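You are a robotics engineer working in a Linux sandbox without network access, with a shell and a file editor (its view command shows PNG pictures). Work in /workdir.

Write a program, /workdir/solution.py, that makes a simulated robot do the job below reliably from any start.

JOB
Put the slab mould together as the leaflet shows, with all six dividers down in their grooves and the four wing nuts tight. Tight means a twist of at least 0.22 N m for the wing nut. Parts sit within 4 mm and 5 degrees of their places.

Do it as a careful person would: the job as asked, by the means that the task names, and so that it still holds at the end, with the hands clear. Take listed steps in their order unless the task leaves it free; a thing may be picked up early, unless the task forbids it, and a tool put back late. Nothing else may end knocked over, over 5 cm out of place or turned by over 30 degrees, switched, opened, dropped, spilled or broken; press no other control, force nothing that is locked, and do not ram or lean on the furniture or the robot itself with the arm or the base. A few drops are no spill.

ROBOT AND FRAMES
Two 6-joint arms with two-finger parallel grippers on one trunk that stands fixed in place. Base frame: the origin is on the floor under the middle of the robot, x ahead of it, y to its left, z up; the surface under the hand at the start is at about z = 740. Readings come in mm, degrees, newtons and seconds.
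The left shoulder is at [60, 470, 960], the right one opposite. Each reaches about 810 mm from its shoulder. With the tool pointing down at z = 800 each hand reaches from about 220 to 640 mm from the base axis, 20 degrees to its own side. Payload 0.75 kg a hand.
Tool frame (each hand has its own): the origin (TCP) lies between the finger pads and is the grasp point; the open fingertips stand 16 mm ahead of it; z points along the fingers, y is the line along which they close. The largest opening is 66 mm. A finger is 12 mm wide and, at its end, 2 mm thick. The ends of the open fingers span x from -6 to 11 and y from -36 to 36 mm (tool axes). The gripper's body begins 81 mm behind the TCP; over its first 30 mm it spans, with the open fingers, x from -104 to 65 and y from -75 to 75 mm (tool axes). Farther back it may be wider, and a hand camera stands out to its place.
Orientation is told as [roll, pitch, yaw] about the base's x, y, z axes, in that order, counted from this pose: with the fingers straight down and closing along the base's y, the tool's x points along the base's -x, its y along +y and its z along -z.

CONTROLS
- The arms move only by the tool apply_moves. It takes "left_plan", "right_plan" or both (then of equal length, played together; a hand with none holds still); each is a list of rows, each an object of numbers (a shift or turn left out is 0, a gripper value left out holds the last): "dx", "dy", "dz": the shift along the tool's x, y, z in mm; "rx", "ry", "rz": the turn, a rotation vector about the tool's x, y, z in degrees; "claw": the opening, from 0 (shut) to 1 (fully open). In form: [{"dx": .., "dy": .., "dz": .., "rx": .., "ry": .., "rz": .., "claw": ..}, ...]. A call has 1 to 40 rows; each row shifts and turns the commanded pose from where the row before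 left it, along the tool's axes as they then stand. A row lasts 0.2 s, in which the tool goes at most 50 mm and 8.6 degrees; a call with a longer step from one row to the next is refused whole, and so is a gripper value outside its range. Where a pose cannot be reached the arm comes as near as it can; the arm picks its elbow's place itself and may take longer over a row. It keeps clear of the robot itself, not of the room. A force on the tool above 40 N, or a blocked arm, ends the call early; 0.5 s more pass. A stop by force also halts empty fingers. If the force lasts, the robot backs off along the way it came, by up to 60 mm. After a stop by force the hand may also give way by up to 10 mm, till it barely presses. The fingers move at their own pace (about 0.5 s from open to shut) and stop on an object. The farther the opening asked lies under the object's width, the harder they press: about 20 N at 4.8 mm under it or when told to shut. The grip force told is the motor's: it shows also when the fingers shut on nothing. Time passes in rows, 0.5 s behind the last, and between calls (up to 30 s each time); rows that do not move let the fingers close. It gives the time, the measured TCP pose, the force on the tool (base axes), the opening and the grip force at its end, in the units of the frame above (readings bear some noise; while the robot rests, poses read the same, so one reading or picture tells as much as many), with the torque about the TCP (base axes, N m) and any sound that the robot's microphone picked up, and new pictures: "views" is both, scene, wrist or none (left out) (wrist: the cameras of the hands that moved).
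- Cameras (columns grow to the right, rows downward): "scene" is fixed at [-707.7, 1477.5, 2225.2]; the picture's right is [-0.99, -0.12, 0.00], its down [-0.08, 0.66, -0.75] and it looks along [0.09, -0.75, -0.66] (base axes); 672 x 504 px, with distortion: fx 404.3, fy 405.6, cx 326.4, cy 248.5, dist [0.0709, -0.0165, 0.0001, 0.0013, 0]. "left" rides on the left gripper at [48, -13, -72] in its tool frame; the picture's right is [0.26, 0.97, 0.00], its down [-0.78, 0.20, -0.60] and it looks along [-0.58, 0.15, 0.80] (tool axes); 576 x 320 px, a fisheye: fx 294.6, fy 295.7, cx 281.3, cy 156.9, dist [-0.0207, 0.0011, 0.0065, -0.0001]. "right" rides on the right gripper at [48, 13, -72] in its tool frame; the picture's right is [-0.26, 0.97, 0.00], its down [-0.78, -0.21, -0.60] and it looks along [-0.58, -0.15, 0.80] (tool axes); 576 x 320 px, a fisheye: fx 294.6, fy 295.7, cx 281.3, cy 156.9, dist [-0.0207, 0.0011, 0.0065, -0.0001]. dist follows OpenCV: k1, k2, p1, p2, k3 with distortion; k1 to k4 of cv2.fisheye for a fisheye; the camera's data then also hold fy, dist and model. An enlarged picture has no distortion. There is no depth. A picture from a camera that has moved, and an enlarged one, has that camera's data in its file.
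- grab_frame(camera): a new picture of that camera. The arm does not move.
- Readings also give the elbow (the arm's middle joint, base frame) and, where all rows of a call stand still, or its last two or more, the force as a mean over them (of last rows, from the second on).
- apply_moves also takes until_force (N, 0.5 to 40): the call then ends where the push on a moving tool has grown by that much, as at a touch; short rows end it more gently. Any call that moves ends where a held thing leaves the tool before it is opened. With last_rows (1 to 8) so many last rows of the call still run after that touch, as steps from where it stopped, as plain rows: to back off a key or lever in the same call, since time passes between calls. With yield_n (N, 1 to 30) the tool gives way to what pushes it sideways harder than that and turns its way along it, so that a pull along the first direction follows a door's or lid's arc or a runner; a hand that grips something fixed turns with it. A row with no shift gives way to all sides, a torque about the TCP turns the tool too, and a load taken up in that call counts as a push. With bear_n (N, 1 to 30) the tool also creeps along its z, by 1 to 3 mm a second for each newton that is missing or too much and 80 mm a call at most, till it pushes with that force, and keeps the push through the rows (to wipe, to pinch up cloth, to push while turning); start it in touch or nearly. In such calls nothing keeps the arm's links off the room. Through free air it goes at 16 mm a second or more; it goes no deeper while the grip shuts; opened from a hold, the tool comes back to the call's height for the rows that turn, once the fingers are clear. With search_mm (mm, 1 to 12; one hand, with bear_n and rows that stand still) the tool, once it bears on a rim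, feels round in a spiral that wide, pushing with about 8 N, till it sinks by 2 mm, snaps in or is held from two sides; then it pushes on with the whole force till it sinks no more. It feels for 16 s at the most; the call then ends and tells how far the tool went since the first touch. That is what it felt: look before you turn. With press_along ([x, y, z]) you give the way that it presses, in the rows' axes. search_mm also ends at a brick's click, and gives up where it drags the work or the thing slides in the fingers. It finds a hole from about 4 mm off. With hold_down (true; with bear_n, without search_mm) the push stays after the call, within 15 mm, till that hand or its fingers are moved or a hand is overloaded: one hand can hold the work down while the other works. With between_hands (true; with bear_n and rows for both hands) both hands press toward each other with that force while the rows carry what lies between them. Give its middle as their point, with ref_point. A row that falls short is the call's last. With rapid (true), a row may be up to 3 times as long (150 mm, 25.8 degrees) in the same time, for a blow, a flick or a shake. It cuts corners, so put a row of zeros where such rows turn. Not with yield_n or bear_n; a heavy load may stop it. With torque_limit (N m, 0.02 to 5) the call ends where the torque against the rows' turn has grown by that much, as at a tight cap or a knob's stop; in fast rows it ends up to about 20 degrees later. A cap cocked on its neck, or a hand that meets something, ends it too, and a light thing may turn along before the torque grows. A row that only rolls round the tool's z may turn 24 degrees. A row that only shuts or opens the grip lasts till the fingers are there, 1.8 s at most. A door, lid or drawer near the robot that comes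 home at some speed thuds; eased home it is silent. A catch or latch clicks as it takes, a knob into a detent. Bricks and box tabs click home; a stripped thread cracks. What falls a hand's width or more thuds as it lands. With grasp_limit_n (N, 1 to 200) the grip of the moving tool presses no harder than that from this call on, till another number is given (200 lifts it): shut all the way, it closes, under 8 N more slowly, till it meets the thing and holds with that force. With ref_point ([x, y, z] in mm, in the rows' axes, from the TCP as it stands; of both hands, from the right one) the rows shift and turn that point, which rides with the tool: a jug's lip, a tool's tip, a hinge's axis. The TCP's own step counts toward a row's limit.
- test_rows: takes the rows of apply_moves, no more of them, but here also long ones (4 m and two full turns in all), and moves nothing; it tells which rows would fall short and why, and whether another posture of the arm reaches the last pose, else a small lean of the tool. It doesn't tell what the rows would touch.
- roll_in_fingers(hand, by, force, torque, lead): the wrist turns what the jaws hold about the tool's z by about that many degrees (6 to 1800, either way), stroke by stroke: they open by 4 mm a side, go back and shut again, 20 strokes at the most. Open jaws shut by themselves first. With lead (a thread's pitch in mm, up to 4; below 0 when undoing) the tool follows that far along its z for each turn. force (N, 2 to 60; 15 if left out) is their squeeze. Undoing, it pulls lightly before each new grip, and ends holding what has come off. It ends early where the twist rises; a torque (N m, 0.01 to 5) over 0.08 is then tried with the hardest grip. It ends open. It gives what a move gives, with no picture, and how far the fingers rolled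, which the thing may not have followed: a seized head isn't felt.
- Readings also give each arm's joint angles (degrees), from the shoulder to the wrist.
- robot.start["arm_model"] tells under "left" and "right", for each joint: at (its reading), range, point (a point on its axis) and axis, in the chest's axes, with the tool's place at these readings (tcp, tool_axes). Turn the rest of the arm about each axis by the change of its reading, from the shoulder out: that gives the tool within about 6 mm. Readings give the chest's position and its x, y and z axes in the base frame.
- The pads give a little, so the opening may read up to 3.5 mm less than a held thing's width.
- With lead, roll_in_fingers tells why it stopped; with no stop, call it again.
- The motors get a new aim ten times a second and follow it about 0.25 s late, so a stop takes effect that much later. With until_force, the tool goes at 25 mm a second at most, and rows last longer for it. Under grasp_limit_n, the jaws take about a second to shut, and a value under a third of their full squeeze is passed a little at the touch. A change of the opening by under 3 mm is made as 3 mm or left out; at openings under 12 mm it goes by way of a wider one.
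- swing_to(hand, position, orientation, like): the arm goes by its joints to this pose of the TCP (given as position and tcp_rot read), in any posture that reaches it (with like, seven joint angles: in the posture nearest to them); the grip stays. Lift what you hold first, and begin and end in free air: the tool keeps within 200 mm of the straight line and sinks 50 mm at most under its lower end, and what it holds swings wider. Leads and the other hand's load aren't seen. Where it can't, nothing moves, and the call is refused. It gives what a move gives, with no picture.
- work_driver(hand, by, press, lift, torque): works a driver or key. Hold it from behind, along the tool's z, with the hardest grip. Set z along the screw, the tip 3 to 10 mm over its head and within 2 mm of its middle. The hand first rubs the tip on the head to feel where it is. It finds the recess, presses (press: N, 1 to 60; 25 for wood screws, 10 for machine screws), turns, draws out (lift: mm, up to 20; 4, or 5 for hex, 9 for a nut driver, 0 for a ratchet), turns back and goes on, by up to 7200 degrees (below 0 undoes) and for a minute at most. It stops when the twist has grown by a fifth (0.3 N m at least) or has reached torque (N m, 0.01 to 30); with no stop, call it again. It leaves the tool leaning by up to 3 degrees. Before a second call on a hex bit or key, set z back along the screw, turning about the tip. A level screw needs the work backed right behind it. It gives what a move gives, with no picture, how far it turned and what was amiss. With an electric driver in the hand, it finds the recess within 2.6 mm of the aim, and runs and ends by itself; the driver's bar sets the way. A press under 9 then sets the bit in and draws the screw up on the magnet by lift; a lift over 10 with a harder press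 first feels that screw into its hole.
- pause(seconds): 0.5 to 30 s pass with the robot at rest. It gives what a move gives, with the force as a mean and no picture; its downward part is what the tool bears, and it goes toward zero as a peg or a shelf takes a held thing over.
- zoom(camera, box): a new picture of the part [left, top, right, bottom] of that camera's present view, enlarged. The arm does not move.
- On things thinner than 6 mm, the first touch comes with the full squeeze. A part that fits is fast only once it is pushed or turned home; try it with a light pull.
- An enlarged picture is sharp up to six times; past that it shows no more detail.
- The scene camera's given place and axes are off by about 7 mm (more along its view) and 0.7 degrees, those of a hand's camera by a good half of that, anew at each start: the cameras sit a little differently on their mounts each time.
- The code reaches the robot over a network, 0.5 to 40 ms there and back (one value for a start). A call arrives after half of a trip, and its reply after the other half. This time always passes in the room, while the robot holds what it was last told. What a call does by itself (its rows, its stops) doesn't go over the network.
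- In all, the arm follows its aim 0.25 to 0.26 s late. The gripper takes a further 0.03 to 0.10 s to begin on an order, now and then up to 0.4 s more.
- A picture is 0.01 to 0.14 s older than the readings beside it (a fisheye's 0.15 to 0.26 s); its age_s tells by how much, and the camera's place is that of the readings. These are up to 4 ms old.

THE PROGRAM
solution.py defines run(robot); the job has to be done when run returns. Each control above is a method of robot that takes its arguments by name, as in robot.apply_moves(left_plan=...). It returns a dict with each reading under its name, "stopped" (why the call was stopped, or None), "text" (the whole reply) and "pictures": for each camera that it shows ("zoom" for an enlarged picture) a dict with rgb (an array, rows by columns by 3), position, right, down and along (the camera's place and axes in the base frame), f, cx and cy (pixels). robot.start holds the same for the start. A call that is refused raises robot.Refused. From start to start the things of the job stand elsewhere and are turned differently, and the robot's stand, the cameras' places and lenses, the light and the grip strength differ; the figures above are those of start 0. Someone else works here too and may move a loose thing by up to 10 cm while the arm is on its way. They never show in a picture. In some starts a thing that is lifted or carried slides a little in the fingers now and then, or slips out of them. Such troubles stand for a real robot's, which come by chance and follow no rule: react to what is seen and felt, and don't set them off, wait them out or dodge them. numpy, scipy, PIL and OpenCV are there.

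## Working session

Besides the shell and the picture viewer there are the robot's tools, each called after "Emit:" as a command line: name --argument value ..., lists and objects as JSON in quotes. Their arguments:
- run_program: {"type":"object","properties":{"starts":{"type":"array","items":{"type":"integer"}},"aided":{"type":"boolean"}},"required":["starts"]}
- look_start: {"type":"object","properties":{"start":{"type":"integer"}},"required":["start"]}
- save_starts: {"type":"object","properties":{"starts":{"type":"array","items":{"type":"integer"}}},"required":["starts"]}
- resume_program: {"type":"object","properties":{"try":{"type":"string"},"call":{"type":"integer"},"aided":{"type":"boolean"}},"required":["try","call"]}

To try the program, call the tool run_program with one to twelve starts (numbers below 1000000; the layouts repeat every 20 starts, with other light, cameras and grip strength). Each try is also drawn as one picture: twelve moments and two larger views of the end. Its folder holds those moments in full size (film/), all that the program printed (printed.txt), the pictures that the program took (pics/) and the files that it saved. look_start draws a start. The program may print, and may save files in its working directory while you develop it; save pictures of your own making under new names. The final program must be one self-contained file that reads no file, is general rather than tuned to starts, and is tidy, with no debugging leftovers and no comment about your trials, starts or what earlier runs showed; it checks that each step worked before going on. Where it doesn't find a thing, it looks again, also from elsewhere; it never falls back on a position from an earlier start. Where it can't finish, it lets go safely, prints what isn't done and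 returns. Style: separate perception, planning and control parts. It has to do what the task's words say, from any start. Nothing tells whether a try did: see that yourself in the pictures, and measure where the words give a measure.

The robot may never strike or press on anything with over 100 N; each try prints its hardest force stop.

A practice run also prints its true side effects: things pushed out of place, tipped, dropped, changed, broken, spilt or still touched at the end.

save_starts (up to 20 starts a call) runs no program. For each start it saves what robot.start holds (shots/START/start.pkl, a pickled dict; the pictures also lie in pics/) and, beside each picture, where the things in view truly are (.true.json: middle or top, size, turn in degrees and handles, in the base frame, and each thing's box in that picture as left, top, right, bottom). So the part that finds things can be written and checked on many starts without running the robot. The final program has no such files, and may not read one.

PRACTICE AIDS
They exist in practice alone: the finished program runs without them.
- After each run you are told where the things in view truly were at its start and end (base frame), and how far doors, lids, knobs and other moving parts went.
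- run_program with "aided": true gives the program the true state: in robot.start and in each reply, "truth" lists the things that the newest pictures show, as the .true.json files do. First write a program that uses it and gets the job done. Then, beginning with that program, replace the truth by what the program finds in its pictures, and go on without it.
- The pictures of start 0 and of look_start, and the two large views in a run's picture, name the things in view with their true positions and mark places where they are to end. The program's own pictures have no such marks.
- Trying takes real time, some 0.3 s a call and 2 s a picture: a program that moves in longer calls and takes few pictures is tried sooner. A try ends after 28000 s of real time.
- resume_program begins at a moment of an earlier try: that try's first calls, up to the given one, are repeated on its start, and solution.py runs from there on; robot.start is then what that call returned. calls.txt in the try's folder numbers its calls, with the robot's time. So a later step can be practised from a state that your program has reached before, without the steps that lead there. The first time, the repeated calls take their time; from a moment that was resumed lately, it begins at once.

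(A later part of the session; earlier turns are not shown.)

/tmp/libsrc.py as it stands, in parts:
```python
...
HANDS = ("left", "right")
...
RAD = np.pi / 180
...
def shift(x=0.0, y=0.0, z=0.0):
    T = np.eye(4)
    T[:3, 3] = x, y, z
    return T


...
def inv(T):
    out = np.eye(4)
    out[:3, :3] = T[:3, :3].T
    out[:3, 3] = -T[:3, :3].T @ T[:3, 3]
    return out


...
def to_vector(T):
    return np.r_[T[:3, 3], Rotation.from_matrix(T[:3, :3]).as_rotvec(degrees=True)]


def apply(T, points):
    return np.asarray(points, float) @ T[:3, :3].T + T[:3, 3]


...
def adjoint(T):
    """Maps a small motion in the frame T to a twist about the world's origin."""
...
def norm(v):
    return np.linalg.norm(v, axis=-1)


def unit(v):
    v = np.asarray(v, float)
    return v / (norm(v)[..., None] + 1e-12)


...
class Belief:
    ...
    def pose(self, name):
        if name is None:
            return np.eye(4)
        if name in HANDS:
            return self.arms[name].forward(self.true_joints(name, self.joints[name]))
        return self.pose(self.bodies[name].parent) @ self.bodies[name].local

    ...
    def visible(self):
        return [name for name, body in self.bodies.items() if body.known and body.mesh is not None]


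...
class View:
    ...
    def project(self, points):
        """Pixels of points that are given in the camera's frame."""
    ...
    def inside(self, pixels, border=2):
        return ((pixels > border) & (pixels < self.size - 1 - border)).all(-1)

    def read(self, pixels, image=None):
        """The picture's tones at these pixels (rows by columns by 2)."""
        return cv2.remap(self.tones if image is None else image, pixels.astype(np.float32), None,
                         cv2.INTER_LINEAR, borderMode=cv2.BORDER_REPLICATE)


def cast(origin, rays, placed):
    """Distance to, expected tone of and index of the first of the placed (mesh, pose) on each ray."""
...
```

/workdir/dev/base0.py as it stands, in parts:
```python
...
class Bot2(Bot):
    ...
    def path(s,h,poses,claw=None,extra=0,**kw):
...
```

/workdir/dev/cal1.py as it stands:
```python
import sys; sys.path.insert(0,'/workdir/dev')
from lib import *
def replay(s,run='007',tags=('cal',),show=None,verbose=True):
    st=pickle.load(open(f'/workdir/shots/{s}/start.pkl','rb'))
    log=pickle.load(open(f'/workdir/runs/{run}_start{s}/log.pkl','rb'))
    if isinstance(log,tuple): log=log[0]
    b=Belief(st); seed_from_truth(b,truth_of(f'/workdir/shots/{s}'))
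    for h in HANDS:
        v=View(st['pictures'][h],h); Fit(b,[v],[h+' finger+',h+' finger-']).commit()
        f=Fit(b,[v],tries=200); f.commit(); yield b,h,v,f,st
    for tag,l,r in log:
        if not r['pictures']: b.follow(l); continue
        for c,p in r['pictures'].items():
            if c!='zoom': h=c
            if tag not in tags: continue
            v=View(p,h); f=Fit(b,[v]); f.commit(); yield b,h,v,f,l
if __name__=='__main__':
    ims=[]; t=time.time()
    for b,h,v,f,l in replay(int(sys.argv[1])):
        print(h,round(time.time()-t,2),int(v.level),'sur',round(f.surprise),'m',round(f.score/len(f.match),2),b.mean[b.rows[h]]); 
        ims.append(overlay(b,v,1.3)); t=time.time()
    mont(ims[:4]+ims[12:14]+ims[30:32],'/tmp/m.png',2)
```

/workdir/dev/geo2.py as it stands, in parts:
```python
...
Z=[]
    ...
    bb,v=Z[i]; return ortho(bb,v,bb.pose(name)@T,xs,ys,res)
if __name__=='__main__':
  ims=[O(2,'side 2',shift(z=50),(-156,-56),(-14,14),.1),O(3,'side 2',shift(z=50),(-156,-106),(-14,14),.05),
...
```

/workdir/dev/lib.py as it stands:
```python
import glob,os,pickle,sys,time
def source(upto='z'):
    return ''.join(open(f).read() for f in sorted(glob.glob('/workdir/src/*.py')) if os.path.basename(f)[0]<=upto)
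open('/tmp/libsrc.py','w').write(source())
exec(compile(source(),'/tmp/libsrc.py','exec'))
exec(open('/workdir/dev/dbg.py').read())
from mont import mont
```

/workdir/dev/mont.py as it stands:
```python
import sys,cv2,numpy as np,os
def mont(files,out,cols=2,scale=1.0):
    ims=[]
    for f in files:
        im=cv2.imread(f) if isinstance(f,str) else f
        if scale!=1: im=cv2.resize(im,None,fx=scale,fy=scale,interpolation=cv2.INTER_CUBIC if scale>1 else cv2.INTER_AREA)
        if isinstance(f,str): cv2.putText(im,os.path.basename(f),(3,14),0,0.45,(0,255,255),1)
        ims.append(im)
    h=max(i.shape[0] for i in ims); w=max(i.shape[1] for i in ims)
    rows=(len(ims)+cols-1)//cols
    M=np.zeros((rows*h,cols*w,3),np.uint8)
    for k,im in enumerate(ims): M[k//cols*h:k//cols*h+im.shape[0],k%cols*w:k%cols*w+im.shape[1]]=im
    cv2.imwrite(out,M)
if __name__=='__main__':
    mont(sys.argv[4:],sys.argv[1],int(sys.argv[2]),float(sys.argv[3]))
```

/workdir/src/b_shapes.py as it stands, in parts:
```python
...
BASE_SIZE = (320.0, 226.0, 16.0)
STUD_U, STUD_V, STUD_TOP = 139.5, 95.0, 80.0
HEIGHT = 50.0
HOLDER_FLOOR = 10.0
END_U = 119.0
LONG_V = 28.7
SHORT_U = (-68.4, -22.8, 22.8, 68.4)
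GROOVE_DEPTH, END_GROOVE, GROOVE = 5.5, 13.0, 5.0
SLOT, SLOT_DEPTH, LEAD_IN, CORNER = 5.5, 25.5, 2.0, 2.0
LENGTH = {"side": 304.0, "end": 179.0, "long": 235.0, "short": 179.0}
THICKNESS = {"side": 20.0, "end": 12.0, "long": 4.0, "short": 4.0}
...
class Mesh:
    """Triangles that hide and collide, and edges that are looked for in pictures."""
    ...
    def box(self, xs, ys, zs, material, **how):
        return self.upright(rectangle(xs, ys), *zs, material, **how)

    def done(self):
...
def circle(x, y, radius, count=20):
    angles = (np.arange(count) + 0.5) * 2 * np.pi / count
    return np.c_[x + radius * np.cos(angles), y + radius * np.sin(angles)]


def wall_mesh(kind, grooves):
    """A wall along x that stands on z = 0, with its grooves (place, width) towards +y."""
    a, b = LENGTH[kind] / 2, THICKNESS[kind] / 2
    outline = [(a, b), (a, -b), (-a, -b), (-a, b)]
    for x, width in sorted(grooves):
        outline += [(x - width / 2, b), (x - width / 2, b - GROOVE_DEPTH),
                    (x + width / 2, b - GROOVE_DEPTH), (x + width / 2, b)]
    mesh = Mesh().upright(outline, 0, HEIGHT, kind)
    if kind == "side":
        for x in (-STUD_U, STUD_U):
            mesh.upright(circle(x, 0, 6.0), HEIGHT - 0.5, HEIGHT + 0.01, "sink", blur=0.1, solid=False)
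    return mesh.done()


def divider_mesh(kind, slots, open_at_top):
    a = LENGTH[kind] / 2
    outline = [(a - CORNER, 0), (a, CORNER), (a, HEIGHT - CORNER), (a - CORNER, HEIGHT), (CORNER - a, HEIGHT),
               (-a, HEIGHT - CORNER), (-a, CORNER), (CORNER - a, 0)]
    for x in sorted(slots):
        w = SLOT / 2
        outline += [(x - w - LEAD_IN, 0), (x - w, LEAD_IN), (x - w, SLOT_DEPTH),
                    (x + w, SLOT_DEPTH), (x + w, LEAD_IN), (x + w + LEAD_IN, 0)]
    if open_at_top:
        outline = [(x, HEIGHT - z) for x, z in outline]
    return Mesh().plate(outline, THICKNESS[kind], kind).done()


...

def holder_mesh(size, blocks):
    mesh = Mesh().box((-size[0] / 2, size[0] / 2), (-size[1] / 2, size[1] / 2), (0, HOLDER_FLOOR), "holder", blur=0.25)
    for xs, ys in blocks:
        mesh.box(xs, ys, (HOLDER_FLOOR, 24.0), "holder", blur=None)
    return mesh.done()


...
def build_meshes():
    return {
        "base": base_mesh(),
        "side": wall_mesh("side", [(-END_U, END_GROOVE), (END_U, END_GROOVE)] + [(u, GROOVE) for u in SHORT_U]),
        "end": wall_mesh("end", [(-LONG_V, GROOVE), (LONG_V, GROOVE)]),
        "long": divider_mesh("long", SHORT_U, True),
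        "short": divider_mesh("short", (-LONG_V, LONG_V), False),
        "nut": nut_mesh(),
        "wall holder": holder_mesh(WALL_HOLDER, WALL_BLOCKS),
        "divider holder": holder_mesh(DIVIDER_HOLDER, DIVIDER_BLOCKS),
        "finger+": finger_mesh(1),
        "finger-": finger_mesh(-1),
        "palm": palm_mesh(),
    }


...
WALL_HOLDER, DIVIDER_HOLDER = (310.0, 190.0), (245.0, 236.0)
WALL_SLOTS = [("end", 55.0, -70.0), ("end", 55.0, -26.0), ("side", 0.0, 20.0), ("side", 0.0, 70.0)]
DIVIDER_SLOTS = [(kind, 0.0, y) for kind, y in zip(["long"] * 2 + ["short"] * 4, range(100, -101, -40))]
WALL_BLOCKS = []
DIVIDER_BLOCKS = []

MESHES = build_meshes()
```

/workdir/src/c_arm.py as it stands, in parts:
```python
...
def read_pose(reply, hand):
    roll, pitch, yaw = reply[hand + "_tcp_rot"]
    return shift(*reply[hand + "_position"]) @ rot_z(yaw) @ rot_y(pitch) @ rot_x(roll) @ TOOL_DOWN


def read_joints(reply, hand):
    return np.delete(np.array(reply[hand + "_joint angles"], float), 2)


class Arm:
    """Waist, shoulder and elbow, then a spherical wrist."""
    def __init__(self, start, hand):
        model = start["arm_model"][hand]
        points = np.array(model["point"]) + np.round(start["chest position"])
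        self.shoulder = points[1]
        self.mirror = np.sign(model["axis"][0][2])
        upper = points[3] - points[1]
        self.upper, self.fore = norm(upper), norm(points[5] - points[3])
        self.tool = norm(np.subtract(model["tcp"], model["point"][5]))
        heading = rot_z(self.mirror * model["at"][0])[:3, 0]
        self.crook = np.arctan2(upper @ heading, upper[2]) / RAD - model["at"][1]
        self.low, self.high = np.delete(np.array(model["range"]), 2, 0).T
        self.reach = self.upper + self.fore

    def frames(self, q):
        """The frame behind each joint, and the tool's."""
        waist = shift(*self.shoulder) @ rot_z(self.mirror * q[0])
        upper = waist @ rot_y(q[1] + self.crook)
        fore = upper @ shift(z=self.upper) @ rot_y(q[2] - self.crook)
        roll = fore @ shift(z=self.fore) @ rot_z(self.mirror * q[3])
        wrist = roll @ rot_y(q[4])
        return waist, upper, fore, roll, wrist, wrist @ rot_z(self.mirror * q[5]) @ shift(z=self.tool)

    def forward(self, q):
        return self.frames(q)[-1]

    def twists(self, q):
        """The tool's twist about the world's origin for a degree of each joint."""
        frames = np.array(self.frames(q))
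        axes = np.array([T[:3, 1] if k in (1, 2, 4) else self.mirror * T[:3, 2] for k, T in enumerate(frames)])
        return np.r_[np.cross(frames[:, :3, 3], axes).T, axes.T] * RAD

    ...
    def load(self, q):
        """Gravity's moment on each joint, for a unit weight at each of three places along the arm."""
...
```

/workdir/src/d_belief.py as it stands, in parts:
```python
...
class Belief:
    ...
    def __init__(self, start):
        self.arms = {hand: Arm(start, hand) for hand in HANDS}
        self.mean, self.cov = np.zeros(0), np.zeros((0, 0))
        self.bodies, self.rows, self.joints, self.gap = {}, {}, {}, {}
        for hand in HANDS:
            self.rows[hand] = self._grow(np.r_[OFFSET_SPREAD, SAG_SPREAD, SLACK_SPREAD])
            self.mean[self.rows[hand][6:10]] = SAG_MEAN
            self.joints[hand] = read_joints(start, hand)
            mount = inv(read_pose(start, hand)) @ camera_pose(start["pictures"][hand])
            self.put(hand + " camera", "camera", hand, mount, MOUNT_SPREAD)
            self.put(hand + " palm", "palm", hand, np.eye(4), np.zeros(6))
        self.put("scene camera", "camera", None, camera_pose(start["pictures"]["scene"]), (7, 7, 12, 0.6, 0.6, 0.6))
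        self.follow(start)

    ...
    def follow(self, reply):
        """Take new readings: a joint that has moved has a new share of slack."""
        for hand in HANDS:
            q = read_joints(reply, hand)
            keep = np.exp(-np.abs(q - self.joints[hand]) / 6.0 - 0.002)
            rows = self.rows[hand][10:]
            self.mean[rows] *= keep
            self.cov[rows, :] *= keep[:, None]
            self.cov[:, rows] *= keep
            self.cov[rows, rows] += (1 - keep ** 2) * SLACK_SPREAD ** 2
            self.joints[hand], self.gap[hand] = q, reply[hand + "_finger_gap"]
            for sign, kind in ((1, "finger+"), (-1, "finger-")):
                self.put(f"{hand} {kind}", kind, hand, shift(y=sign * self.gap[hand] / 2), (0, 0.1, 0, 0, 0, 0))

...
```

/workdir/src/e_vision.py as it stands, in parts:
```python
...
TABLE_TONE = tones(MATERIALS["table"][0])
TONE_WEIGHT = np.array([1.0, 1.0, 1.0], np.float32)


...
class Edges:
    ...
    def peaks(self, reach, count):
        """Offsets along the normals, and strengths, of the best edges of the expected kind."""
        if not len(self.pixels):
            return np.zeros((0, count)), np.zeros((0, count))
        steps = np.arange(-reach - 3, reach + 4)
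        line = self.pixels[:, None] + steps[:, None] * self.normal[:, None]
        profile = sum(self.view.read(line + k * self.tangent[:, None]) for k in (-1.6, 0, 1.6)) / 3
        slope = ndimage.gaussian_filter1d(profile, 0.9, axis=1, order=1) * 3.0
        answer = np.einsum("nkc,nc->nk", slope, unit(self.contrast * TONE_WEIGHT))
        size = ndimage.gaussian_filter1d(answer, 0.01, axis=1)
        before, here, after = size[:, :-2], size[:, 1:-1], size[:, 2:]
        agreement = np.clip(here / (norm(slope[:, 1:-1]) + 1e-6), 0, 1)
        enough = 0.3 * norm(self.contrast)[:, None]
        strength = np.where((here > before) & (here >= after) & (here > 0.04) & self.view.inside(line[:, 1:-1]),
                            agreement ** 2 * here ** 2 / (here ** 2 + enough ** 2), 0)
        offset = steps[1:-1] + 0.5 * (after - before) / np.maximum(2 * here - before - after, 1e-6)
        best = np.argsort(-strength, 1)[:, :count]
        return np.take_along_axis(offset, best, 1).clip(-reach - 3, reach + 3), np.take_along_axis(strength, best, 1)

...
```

View /tmp/m.png

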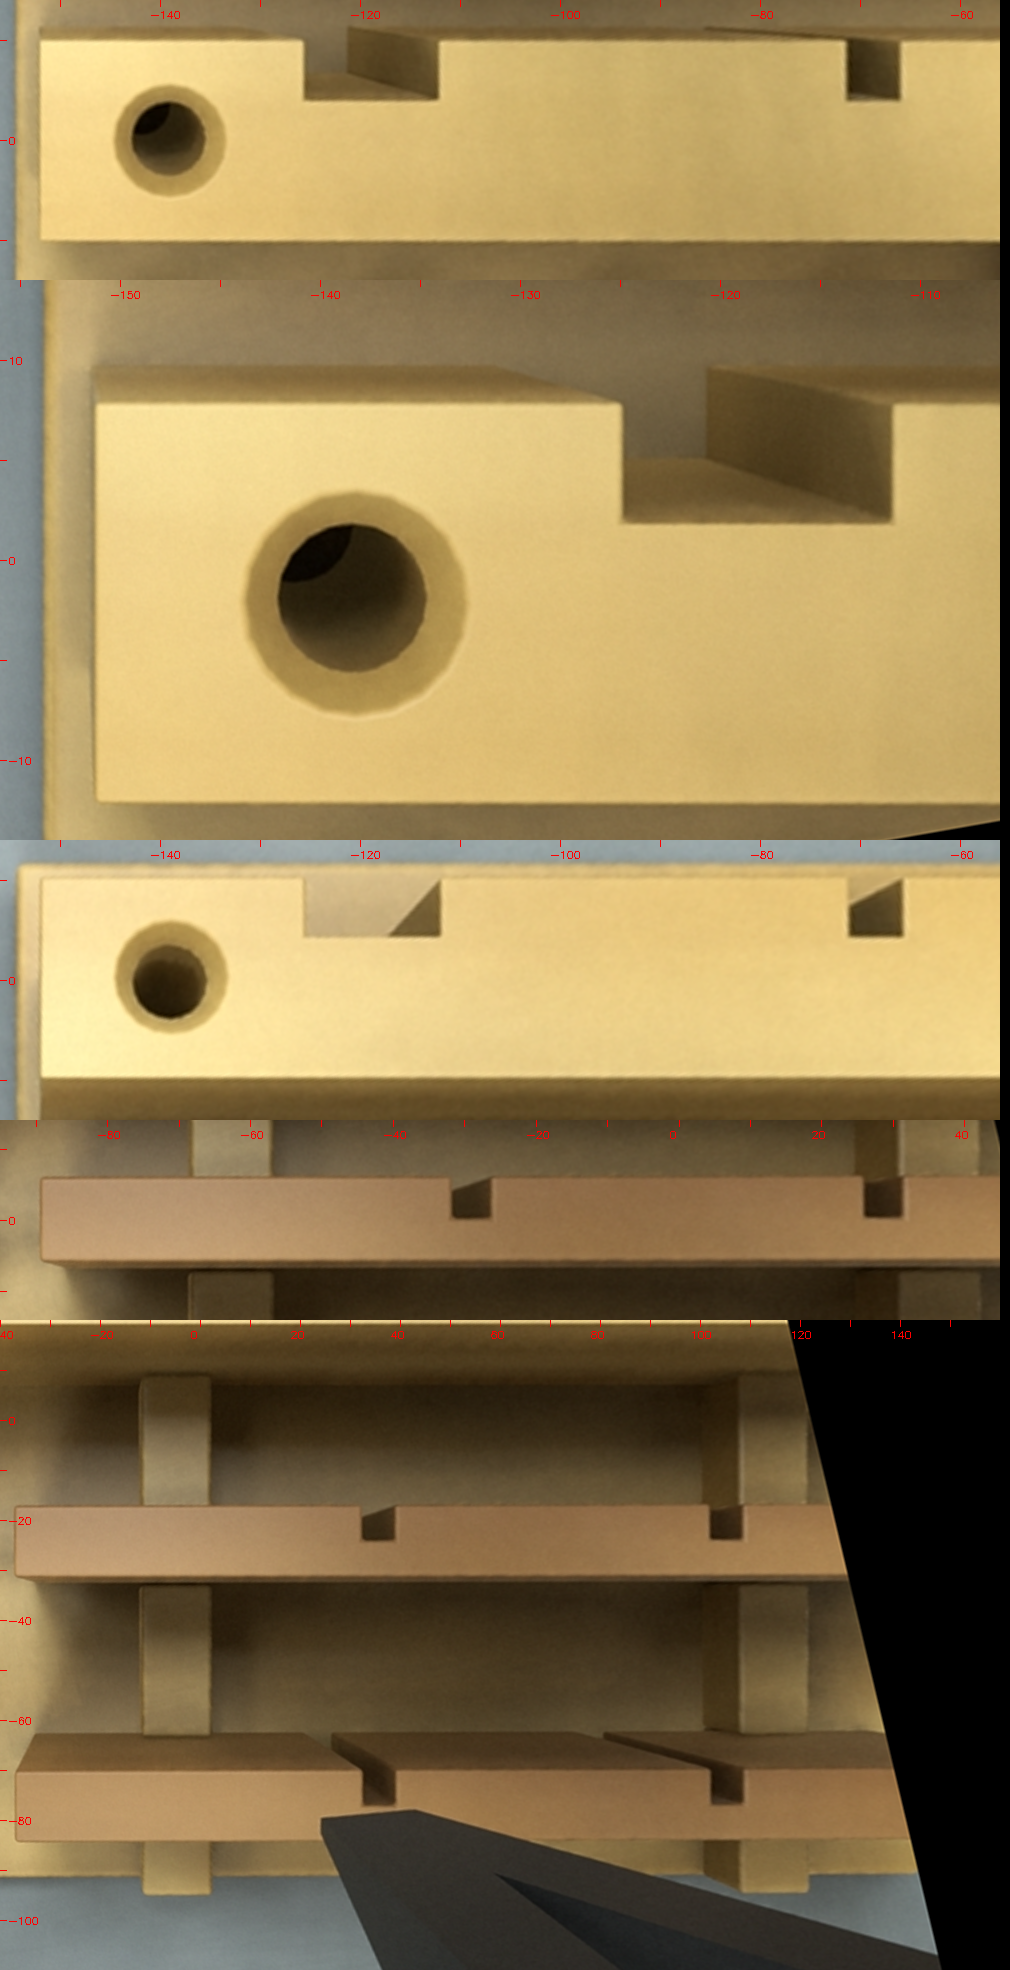

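View /tmp/m2.png

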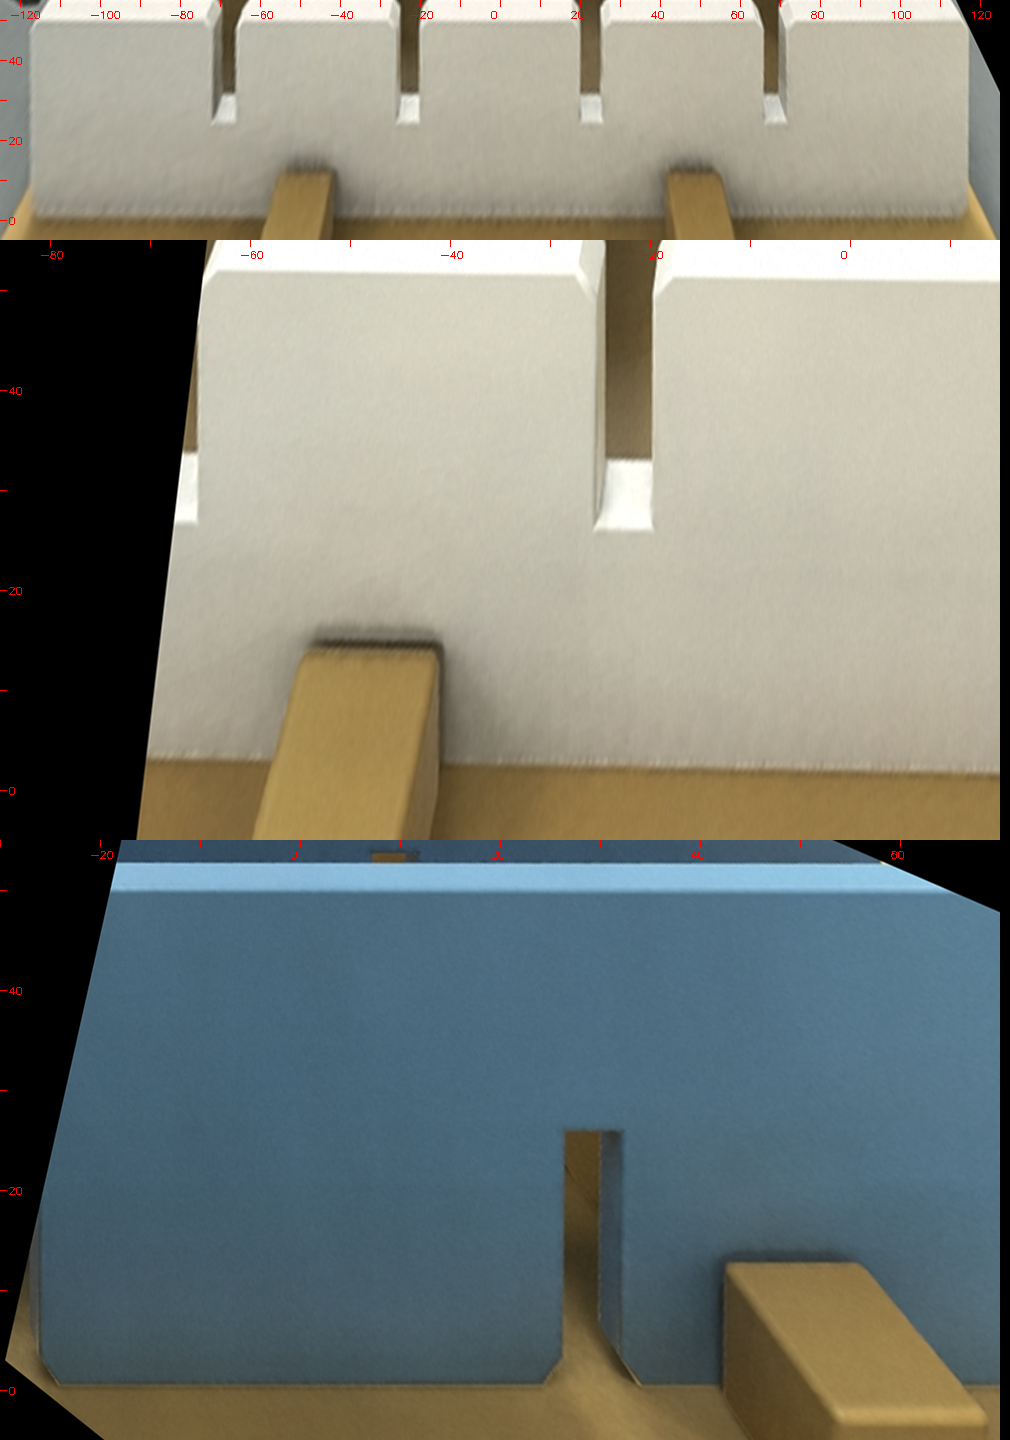

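```bash
cd /workdir; df -h /workdir /tmp | cat; python3 - <<'E'
import re
s=open('src/b_shapes.py').read()
s=s.replace("STUD_U, STUD_V, STUD_TOP = 139.5, 95.0, 80.0","STUD_U, STUD_V, STUD_TOP = 139.0, 95.0, 80.0")
s=s.replace("LONG_V = 28.7","LONG_V = 29.0").replace("SHORT_U = (-68.4, -22.8, 22.8, 68.4)","SHORT_U = (-69.0, -23.0, 23.0, 69.0)")
s=s.replace("GROOVE_DEPTH, END_GROOVE, GROOVE = 5.5, 13.0, 5.0","GROOVE_DEPTH, END_GROOVE, GROOVE = 6.0, 13.5, 5.5")
s=s.replace("SLOT, SLOT_DEPTH, LEAD_IN, CORNER = 5.5, 25.5, 2.0, 2.0","SLOT, SLOT_DEPTH, LEAD_IN, CORNER = 5.8, 25.7, 2.0, 2.0")
s=s.replace("circle(x, 0, 6.0)","circle(x, 0, 5.6)")
s=s.replace("(x - w, LEAD_IN), (x - w, SLOT_DEPTH)","(x - w, 1.5 * LEAD_IN), (x - w, SLOT_DEPTH)").replace("(x + w, LEAD_IN), (x + w + LEAD_IN, 0)","(x + w, 1.5 * LEAD_IN), (x + w + LEAD_IN, 0)")
open('src/b_shapes.py','w').write(s)
E
cat > /tmp/g3.py <<'E'
exec(open('/workdir/dev/geo2.py').read().split("if __name__")[0])
for b,h,v,f,l in replay(0):
    if 'acc' not in globals(): acc={}; 
    for n,z,xs,ys in (('wall holder',24,(-170,170),(-115,115)),('divider holder',24,(-140,140),(-130,130))):
        T=b.pose(n)@shift(z=z); X,Y=np.meshgrid(np.arange(xs[0],xs[1],.4),np.arange(ys[1],ys[0],-.4))
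        P=apply(T,np.stack([X,Y,0*X],-1)); cam=b.pose(v.camera); C=apply(inv(cam),P); px=v.project(C)
        d,_,own=cast(cam[:3,3],unit(P[::4,::4].reshape(-1,3)-cam[:3,3]),[(b.bodies[k].mesh,b.pose(k)) for k in b.visible()])
        vis=cv2.resize((d.reshape(P[::4,::4].shape[:2])>norm(P[::4,::4]-cam[:3,3])-1).astype('f4'),X.shape[::-1])*v.inside(px)*(C[...,2]>0)/norm(C)**3
        a=acc.setdefault(n,[0,1e-20]); a[0]=a[0]+vis[...,None]*cv2.remap(v.rgb[...,::-1],px.astype('f4'),None,1); a[1]=a[1]+vis
ims=[]
for n,xs,ys in (('wall holder',(-170,170),(-115,115)),('divider holder',(-140,140),(-130,130))):
    im=(acc[n][0]/acc[n][1][...,None]).astype('u1').copy()
    for x in range(-160,161,20): cv2.putText(im,str(x),(int((x-xs[0])/.4)-10,18),0,.35,(0,0,255),1); cv2.line(im,(int((x-xs[0])/.4),0),(int((x-xs[0])/.4),8),(0,0,255))
    for y in range(-120,121,20): cv2.putText(im,str(y),(10,int((ys[1]-y)/.4)+4),0,.35,(0,0,255),1); cv2.line(im,(0,int((ys[1]-y)/.4)),(8,int((ys[1]-y)/.4)),(0,0,255))
    ims.append(im)
mont(ims,'/tmp/m.png',2)
pickle.dump(Z,open('/tmp/Z.pkl','wb'))
E
python3 /tmp/g3.py | tail -3
```

```text
Filesystem      Size  Used Avail Use% Mounted on
/dev/vda        252G  1.7G   80G   3% /
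/dev/vda        252G  1.7G   80G   3% /
8 0.6334173626191755
8 0.6713555094219236
16 0.6849599555434492
```

View /tmp/m.png

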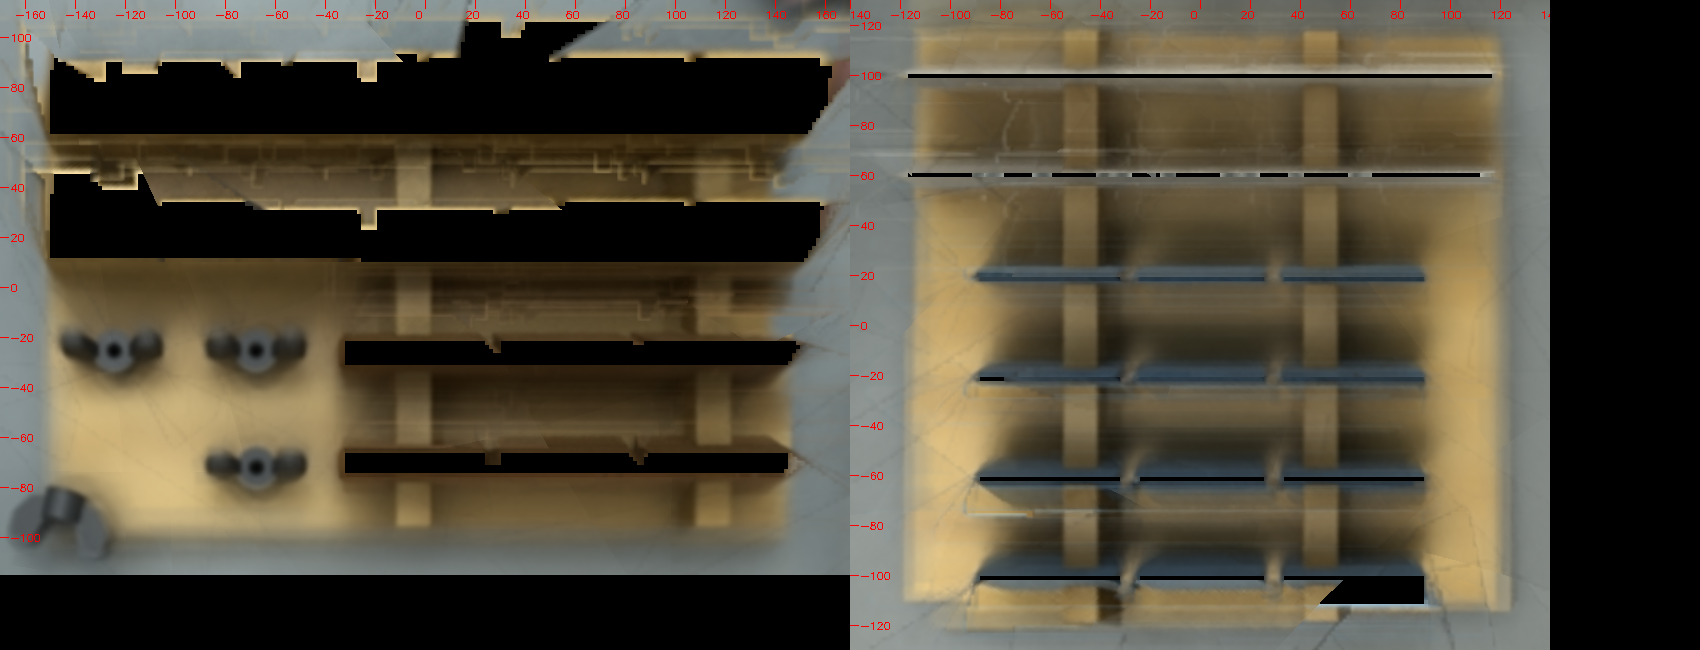

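```bash
cd /workdir; python3 - <<'E'
s=open('src/b_shapes.py').read()
s=s.replace('''def holder_mesh(size, blocks):
    mesh = Mesh().box((-size[0] / 2, size[0] / 2), (-size[1] / 2, size[1] / 2), (0, HOLDER_FLOOR), "holder", blur=0.25)
    for xs, ys in blocks:
        mesh.box(xs, ys, (HOLDER_FLOOR, 24.0), "holder", blur=None)
    return mesh.done()
''','''def holder_mesh(size, slots, ribs):
    """A floor with ribs across it that leave a gap for each part."""
    a, b = size[0] / 2, size[1] / 2
    mesh = Mesh().box((-a, a), (-b, b), (0, HOLDER_FLOOR), "holder", blur=0.25)
    bounds = sorted([-b, b] + [y + sign * (THICKNESS[kind] / 2 + 1) for kind, _, y in slots for sign in (-1, 1)])
    for x, ys in itertools.product(ribs, zip(bounds[::2], bounds[1::2])):
        mesh.box((x - 7, x + 7), ys, (HOLDER_FLOOR, 24.0), "holder", blur=None)
    return mesh.done()
''')
s=s.replace("holder_mesh(WALL_HOLDER, WALL_BLOCKS)","holder_mesh(WALL_HOLDER, WALL_SLOTS, (-5, 115))").replace("holder_mesh(DIVIDER_HOLDER, DIVIDER_BLOCKS)","holder_mesh(DIVIDER_HOLDER, DIVIDER_SLOTS, (-48, 48))")
s=s.replace("WALL_BLOCKS = []\nDIVIDER_BLOCKS = []\n","")
open('src/b_shapes.py','w').write(s)

s=open('src/c_arm.py').read()
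s=s.replace('''def read_joints(reply, hand):
    return np.delete(np.array(reply[hand + "_joint angles"], float), 2)


''','')
s=s.replace('''        self.reach = self.upper + self.fore
''','''        self.reach = self.upper + self.fore
        self.hand = hand

    def read(self, reply):
        """The joint readings, refined by the finer reading of the tool's pose."""
        q = np.delete(np.array(reply[self.hand + "_joint angles"], float), 2)
        T = self.forward(q)
        J = np.linalg.solve(adjoint(T), self.twists(q))
        miss = to_vector(inv(T) @ read_pose(reply, self.hand))
        return q + np.linalg.solve(J.T @ J + 0.02 * np.eye(6), J.T @ miss)
''')
open('src/c_arm.py','w').write(s)
s=open('src/d_belief.py').read()
s=s.replace("read_joints(start, hand)","self.arms[hand].read(start)").replace("q = read_joints(reply, hand)","q = self.arms[hand].read(reply)")
open('src/d_belief.py','w').write(s)
s=open('src/e_vision.py').read()
s=s.replace("TONE_WEIGHT = np.array([1.0, 1.0, 1.0], np.float32)\n","").replace("unit(self.contrast * TONE_WEIGHT)","unit(self.contrast)")
s=s.replace('''        size = ndimage.gaussian_filter1d(answer, 0.01, axis=1)
        before, here, after = size[:, :-2], size[:, 1:-1], size[:, 2:]''','''        before, here, after = answer[:, :-2], answer[:, 1:-1], answer[:, 2:]''')
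open('src/e_vision.py','w').write(s)
E
python3 - <<'E'
import sys; sys.path.insert(0,'/workdir/dev')
from lib import *
st=pickle.load(open('/workdir/shots/0/start.pkl','rb'))
print(st['arm_model']['left']); 
log,tr=pickle.load(open('/workdir/runs/007_start0/log.pkl','rb'))
for h in HANDS:
    a=Arm(st,h); print(a.shoulder,a.upper,a.fore,a.tool,a.crook,a.low,a.high)
    D=[];E=[]
    for tag,l,r in log:
        q=np.delete(np.array(l[h+'_joint angles']),2); D.append(a.read(l)-q); E.append(a.forward(q)[:3,3]-l[h+'_position'])
    print(np.mean(D,0),np.std(D,0),np.mean(E,0),np.std(E,0))
print(log[5][1]['text'])
E
```

```text
{'at': [61.88, 25.63, 0.0, 58.12, 0.0, 97.67, 61.59], 'range': [[-175.0, 175.0], [-104.0, 70.0], [0.0, 0.0], [2.0, 178.0], [-175.0, 175.0], [-105.0, 126.0], [-175.0, 175.0]], 'point': [[60.0, 470.0, -48.0], [60.0, 470.0, 0.0], [60.0, 470.0, 0.0], [146.5, 308.2, 244.7], [240.2, 132.9, 266.5], [287.0, 45.2, 277.4], [285.8, 47.5, 172.7]], 'axis': [[0.0, 0.0, -1.0], [0.882, 0.4713, 0.0], [0.0, 0.0, 0.0], [0.882, 0.4713, 0.0], [-0.4685, 0.8767, -0.1089], [0.882, 0.4713, 0.0], [0.0117, -0.0218, 0.9997]], 'slides': [False, False, False, False, False, False, False], 'tcp': [284.8, 49.5, 77.7], 'tool_axes': [[-0.9999, 0.0043, 0.011], [0.0045, 0.9998, 0.0217], [-0.0109, 0.0218, -0.9997]]}
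[ 60. 470. 960.] 305.8424104011738 299.96423120098837 199.7584040785268 11.231756159437115 [-175. -104.    2. -175. -105. -175.] [175.  70. 178. 175. 126. 175.]
[ 0.01 -0.    0.01 -0.03 -0.03  0.05] [0.04 0.04 0.05 0.04 0.05 0.05] [-0.05 -0.01  0.04] [0.23 0.22 0.27]
[  60. -470.  960.] 305.86835403486907 300.0076332362229 199.7394552911367 11.216681784191792 [-175. -104.    2. -175. -105. -175.] [175.  70. 178. 175. 126. 175.]
[ 0.    0.01  0.01 -0.02 -0.05  0.04] [0.03 0.04 0.04 0.05 0.04 0.05] [-0.11 -0.01  0.13] [0.2  0.17 0.22]
time_s: 9.6
left_position: [330.3, 128.2, 998.6]
left_tcp_rot: [-1.1, -50.0, -89.3]
left_ft_force: [3.8, -2.3, -0.5]
left_mean force: [3.79, -2.68, -0.48]
left_wrist_torque: [-0.06, 0.05, 0.0]
left_finger_gap: 66.0
left_grasp_force: 0.0
left_joint angles: [34.7, 0.5, 0.0, 115.7, 58.6, 48.1, -90.3]
left_elbow: [111.0, 434.9, 1259.1]
right_position: [332.0, -199.4, 932.5]
right_tcp_rot: [-0.5, -0.3, 89.6]
right_ft_force: [1.5, -0.1, 0.5]
right_mean force: [1.82, 1.96, 0.96]
right_wrist_torque: [0.03, -0.02, -0.08]
right_finger_gap: 66.0
right_grasp_force: 0.1
right_joint angles: [44.9, 8.8, 0.0, 103.7, -0.2, 66.9, -44.7]
right_elbow: [134.0, -396.1, 1247.2]
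right joints allow a turn about the tool's z of: [220.0, -130.0]
chest position: [-0.1, -0.0, 960.1]
chest axes: [[1.0, 0.0, 0.0], [0.0, 1.0, 0.0], [0.0, 0.0, 1.0]]
```

```bash
cd /workdir; python3 - <<'E'
import sys; sys.path.insert(0,'/workdir/dev')
from lib import *
for s in (0,9,12):
    st=pickle.load(open(f'/workdir/shots/{s}/start.pkl','rb'))
    log,tr=pickle.load(open(f'/workdir/runs/007_start{s}/log.pkl','rb'))
    ms=[l for tag,l,r in log if tag=='m']
    for h in HANDS:
        a=Arm(st,h); X=[];Y=[];L=[]
        for t,l in zip(tr,ms):
            if t[0]!=h or t[1] is None: continue
            q=a.read(l); T=a.forward(q); tw=a.twists(q)/RAD
            F=np.array(l.get(h+'_mean force',l[h+'_ft_force'])); M=np.array(l[h+'_wrist_torque'])*1000+np.cross(T[:3,3],F)
            tau=tw.T@np.r_[F,M]/1000
            X.append(t[1]-q); Y.append(tau); L.append(a.load(q).sum(0))
        X,Y,L=map(np.array,(X,Y,L)); out=[]
        for j in range(6):
            A=np.c_[X[:,j],np.ones(len(X)),L[:,j]]; c=np.linalg.lstsq(A,Y[:,j],rcond=None)[0]; out.append((c.round(2).tolist(),round(float(np.std(Y[:,j]-A@c)),2),round(float(np.std(Y[:,j])),2)))
        print(s,h,len(X)); [print('   ',o) for o in out]
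E
```

```text
0 left 112
    ([-0.4, 0.02, 0.0], 0.25, 0.27)
    ([-0.34, 0.0, 0.04], 0.65, 0.68)
    ([-2.07, -1.62, 0.85], 0.91, 1.41)
    ([-0.07, -0.07, 0.25], 0.16, 0.16)
    ([-0.44, -0.11, -2.46], 0.87, 0.88)
    ([-0.09, 0.03, -1.53], 0.06, 0.07)
0 right 27
    ([-0.2, 0.01, 0.0], 0.37, 0.37)
    ([0.16, -1.36, 0.45], 0.45, 0.56)
    ([-0.58, -25.85, 13.69], 1.63, 1.79)
    ([0.01, 0.01, -0.28], 0.11, 0.11)
    ([-2.16, -0.57, -1.31], 1.08, 1.33)
    ([-0.13, -0.01, -0.8], 0.03, 0.06)
9 left 112
    ([-0.31, -0.01, 0.0], 0.28, 0.29)
    ([-0.37, -0.16, 0.08], 0.67, 0.7)
    ([-2.42, -1.23, 0.58], 0.86, 1.49)
    ([-0.02, -0.04, 0.3], 0.16, 0.16)
    ([-0.43, -0.04, -0.7], 0.9, 0.91)
    ([-0.06, 0.02, 0.67], 0.04, 0.05)
9 right 27
    ([-0.43, 0.01, 0.0], 0.36, 0.38)
    ([0.11, -1.01, 0.36], 0.37, 0.46)
    ([-0.2, -27.14, 14.24], 1.45, 1.63)
    ([-0.01, 0.01, -0.26], 0.1, 0.1)
    ([-0.86, -0.5, -7.3], 1.15, 1.26)
    ([-0.09, 0.0, -1.45], 0.04, 0.06)
12 left 112
    ([-0.24, -0.02, 0.0], 0.26, 0.26)
    ([-0.32, 0.09, -0.01], 0.62, 0.64)
    ([-2.36, -2.32, 1.49], 0.78, 1.41)
    ([-0.07, -0.04, 0.31], 0.15, 0.15)
    ([-0.04, -0.06, -2.58], 0.88, 0.88)
    ([-0.11, 0.03, 2.42], 0.05, 0.07)
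12 right 27
    ([-0.3, 0.03, 0.0], 0.33, 0.33)
    ([0.16, -0.79, 0.32], 0.35, 0.44)
    ([-1.22, -26.55, 14.09], 1.28, 1.56)
    ([-0.0, 0.02, 0.11], 0.08, 0.08)
    ([-1.15, -0.22, -3.66], 1.17, 1.22)
    ([-0.12, 0.02, -1.16], 0.03, 0.06)
```

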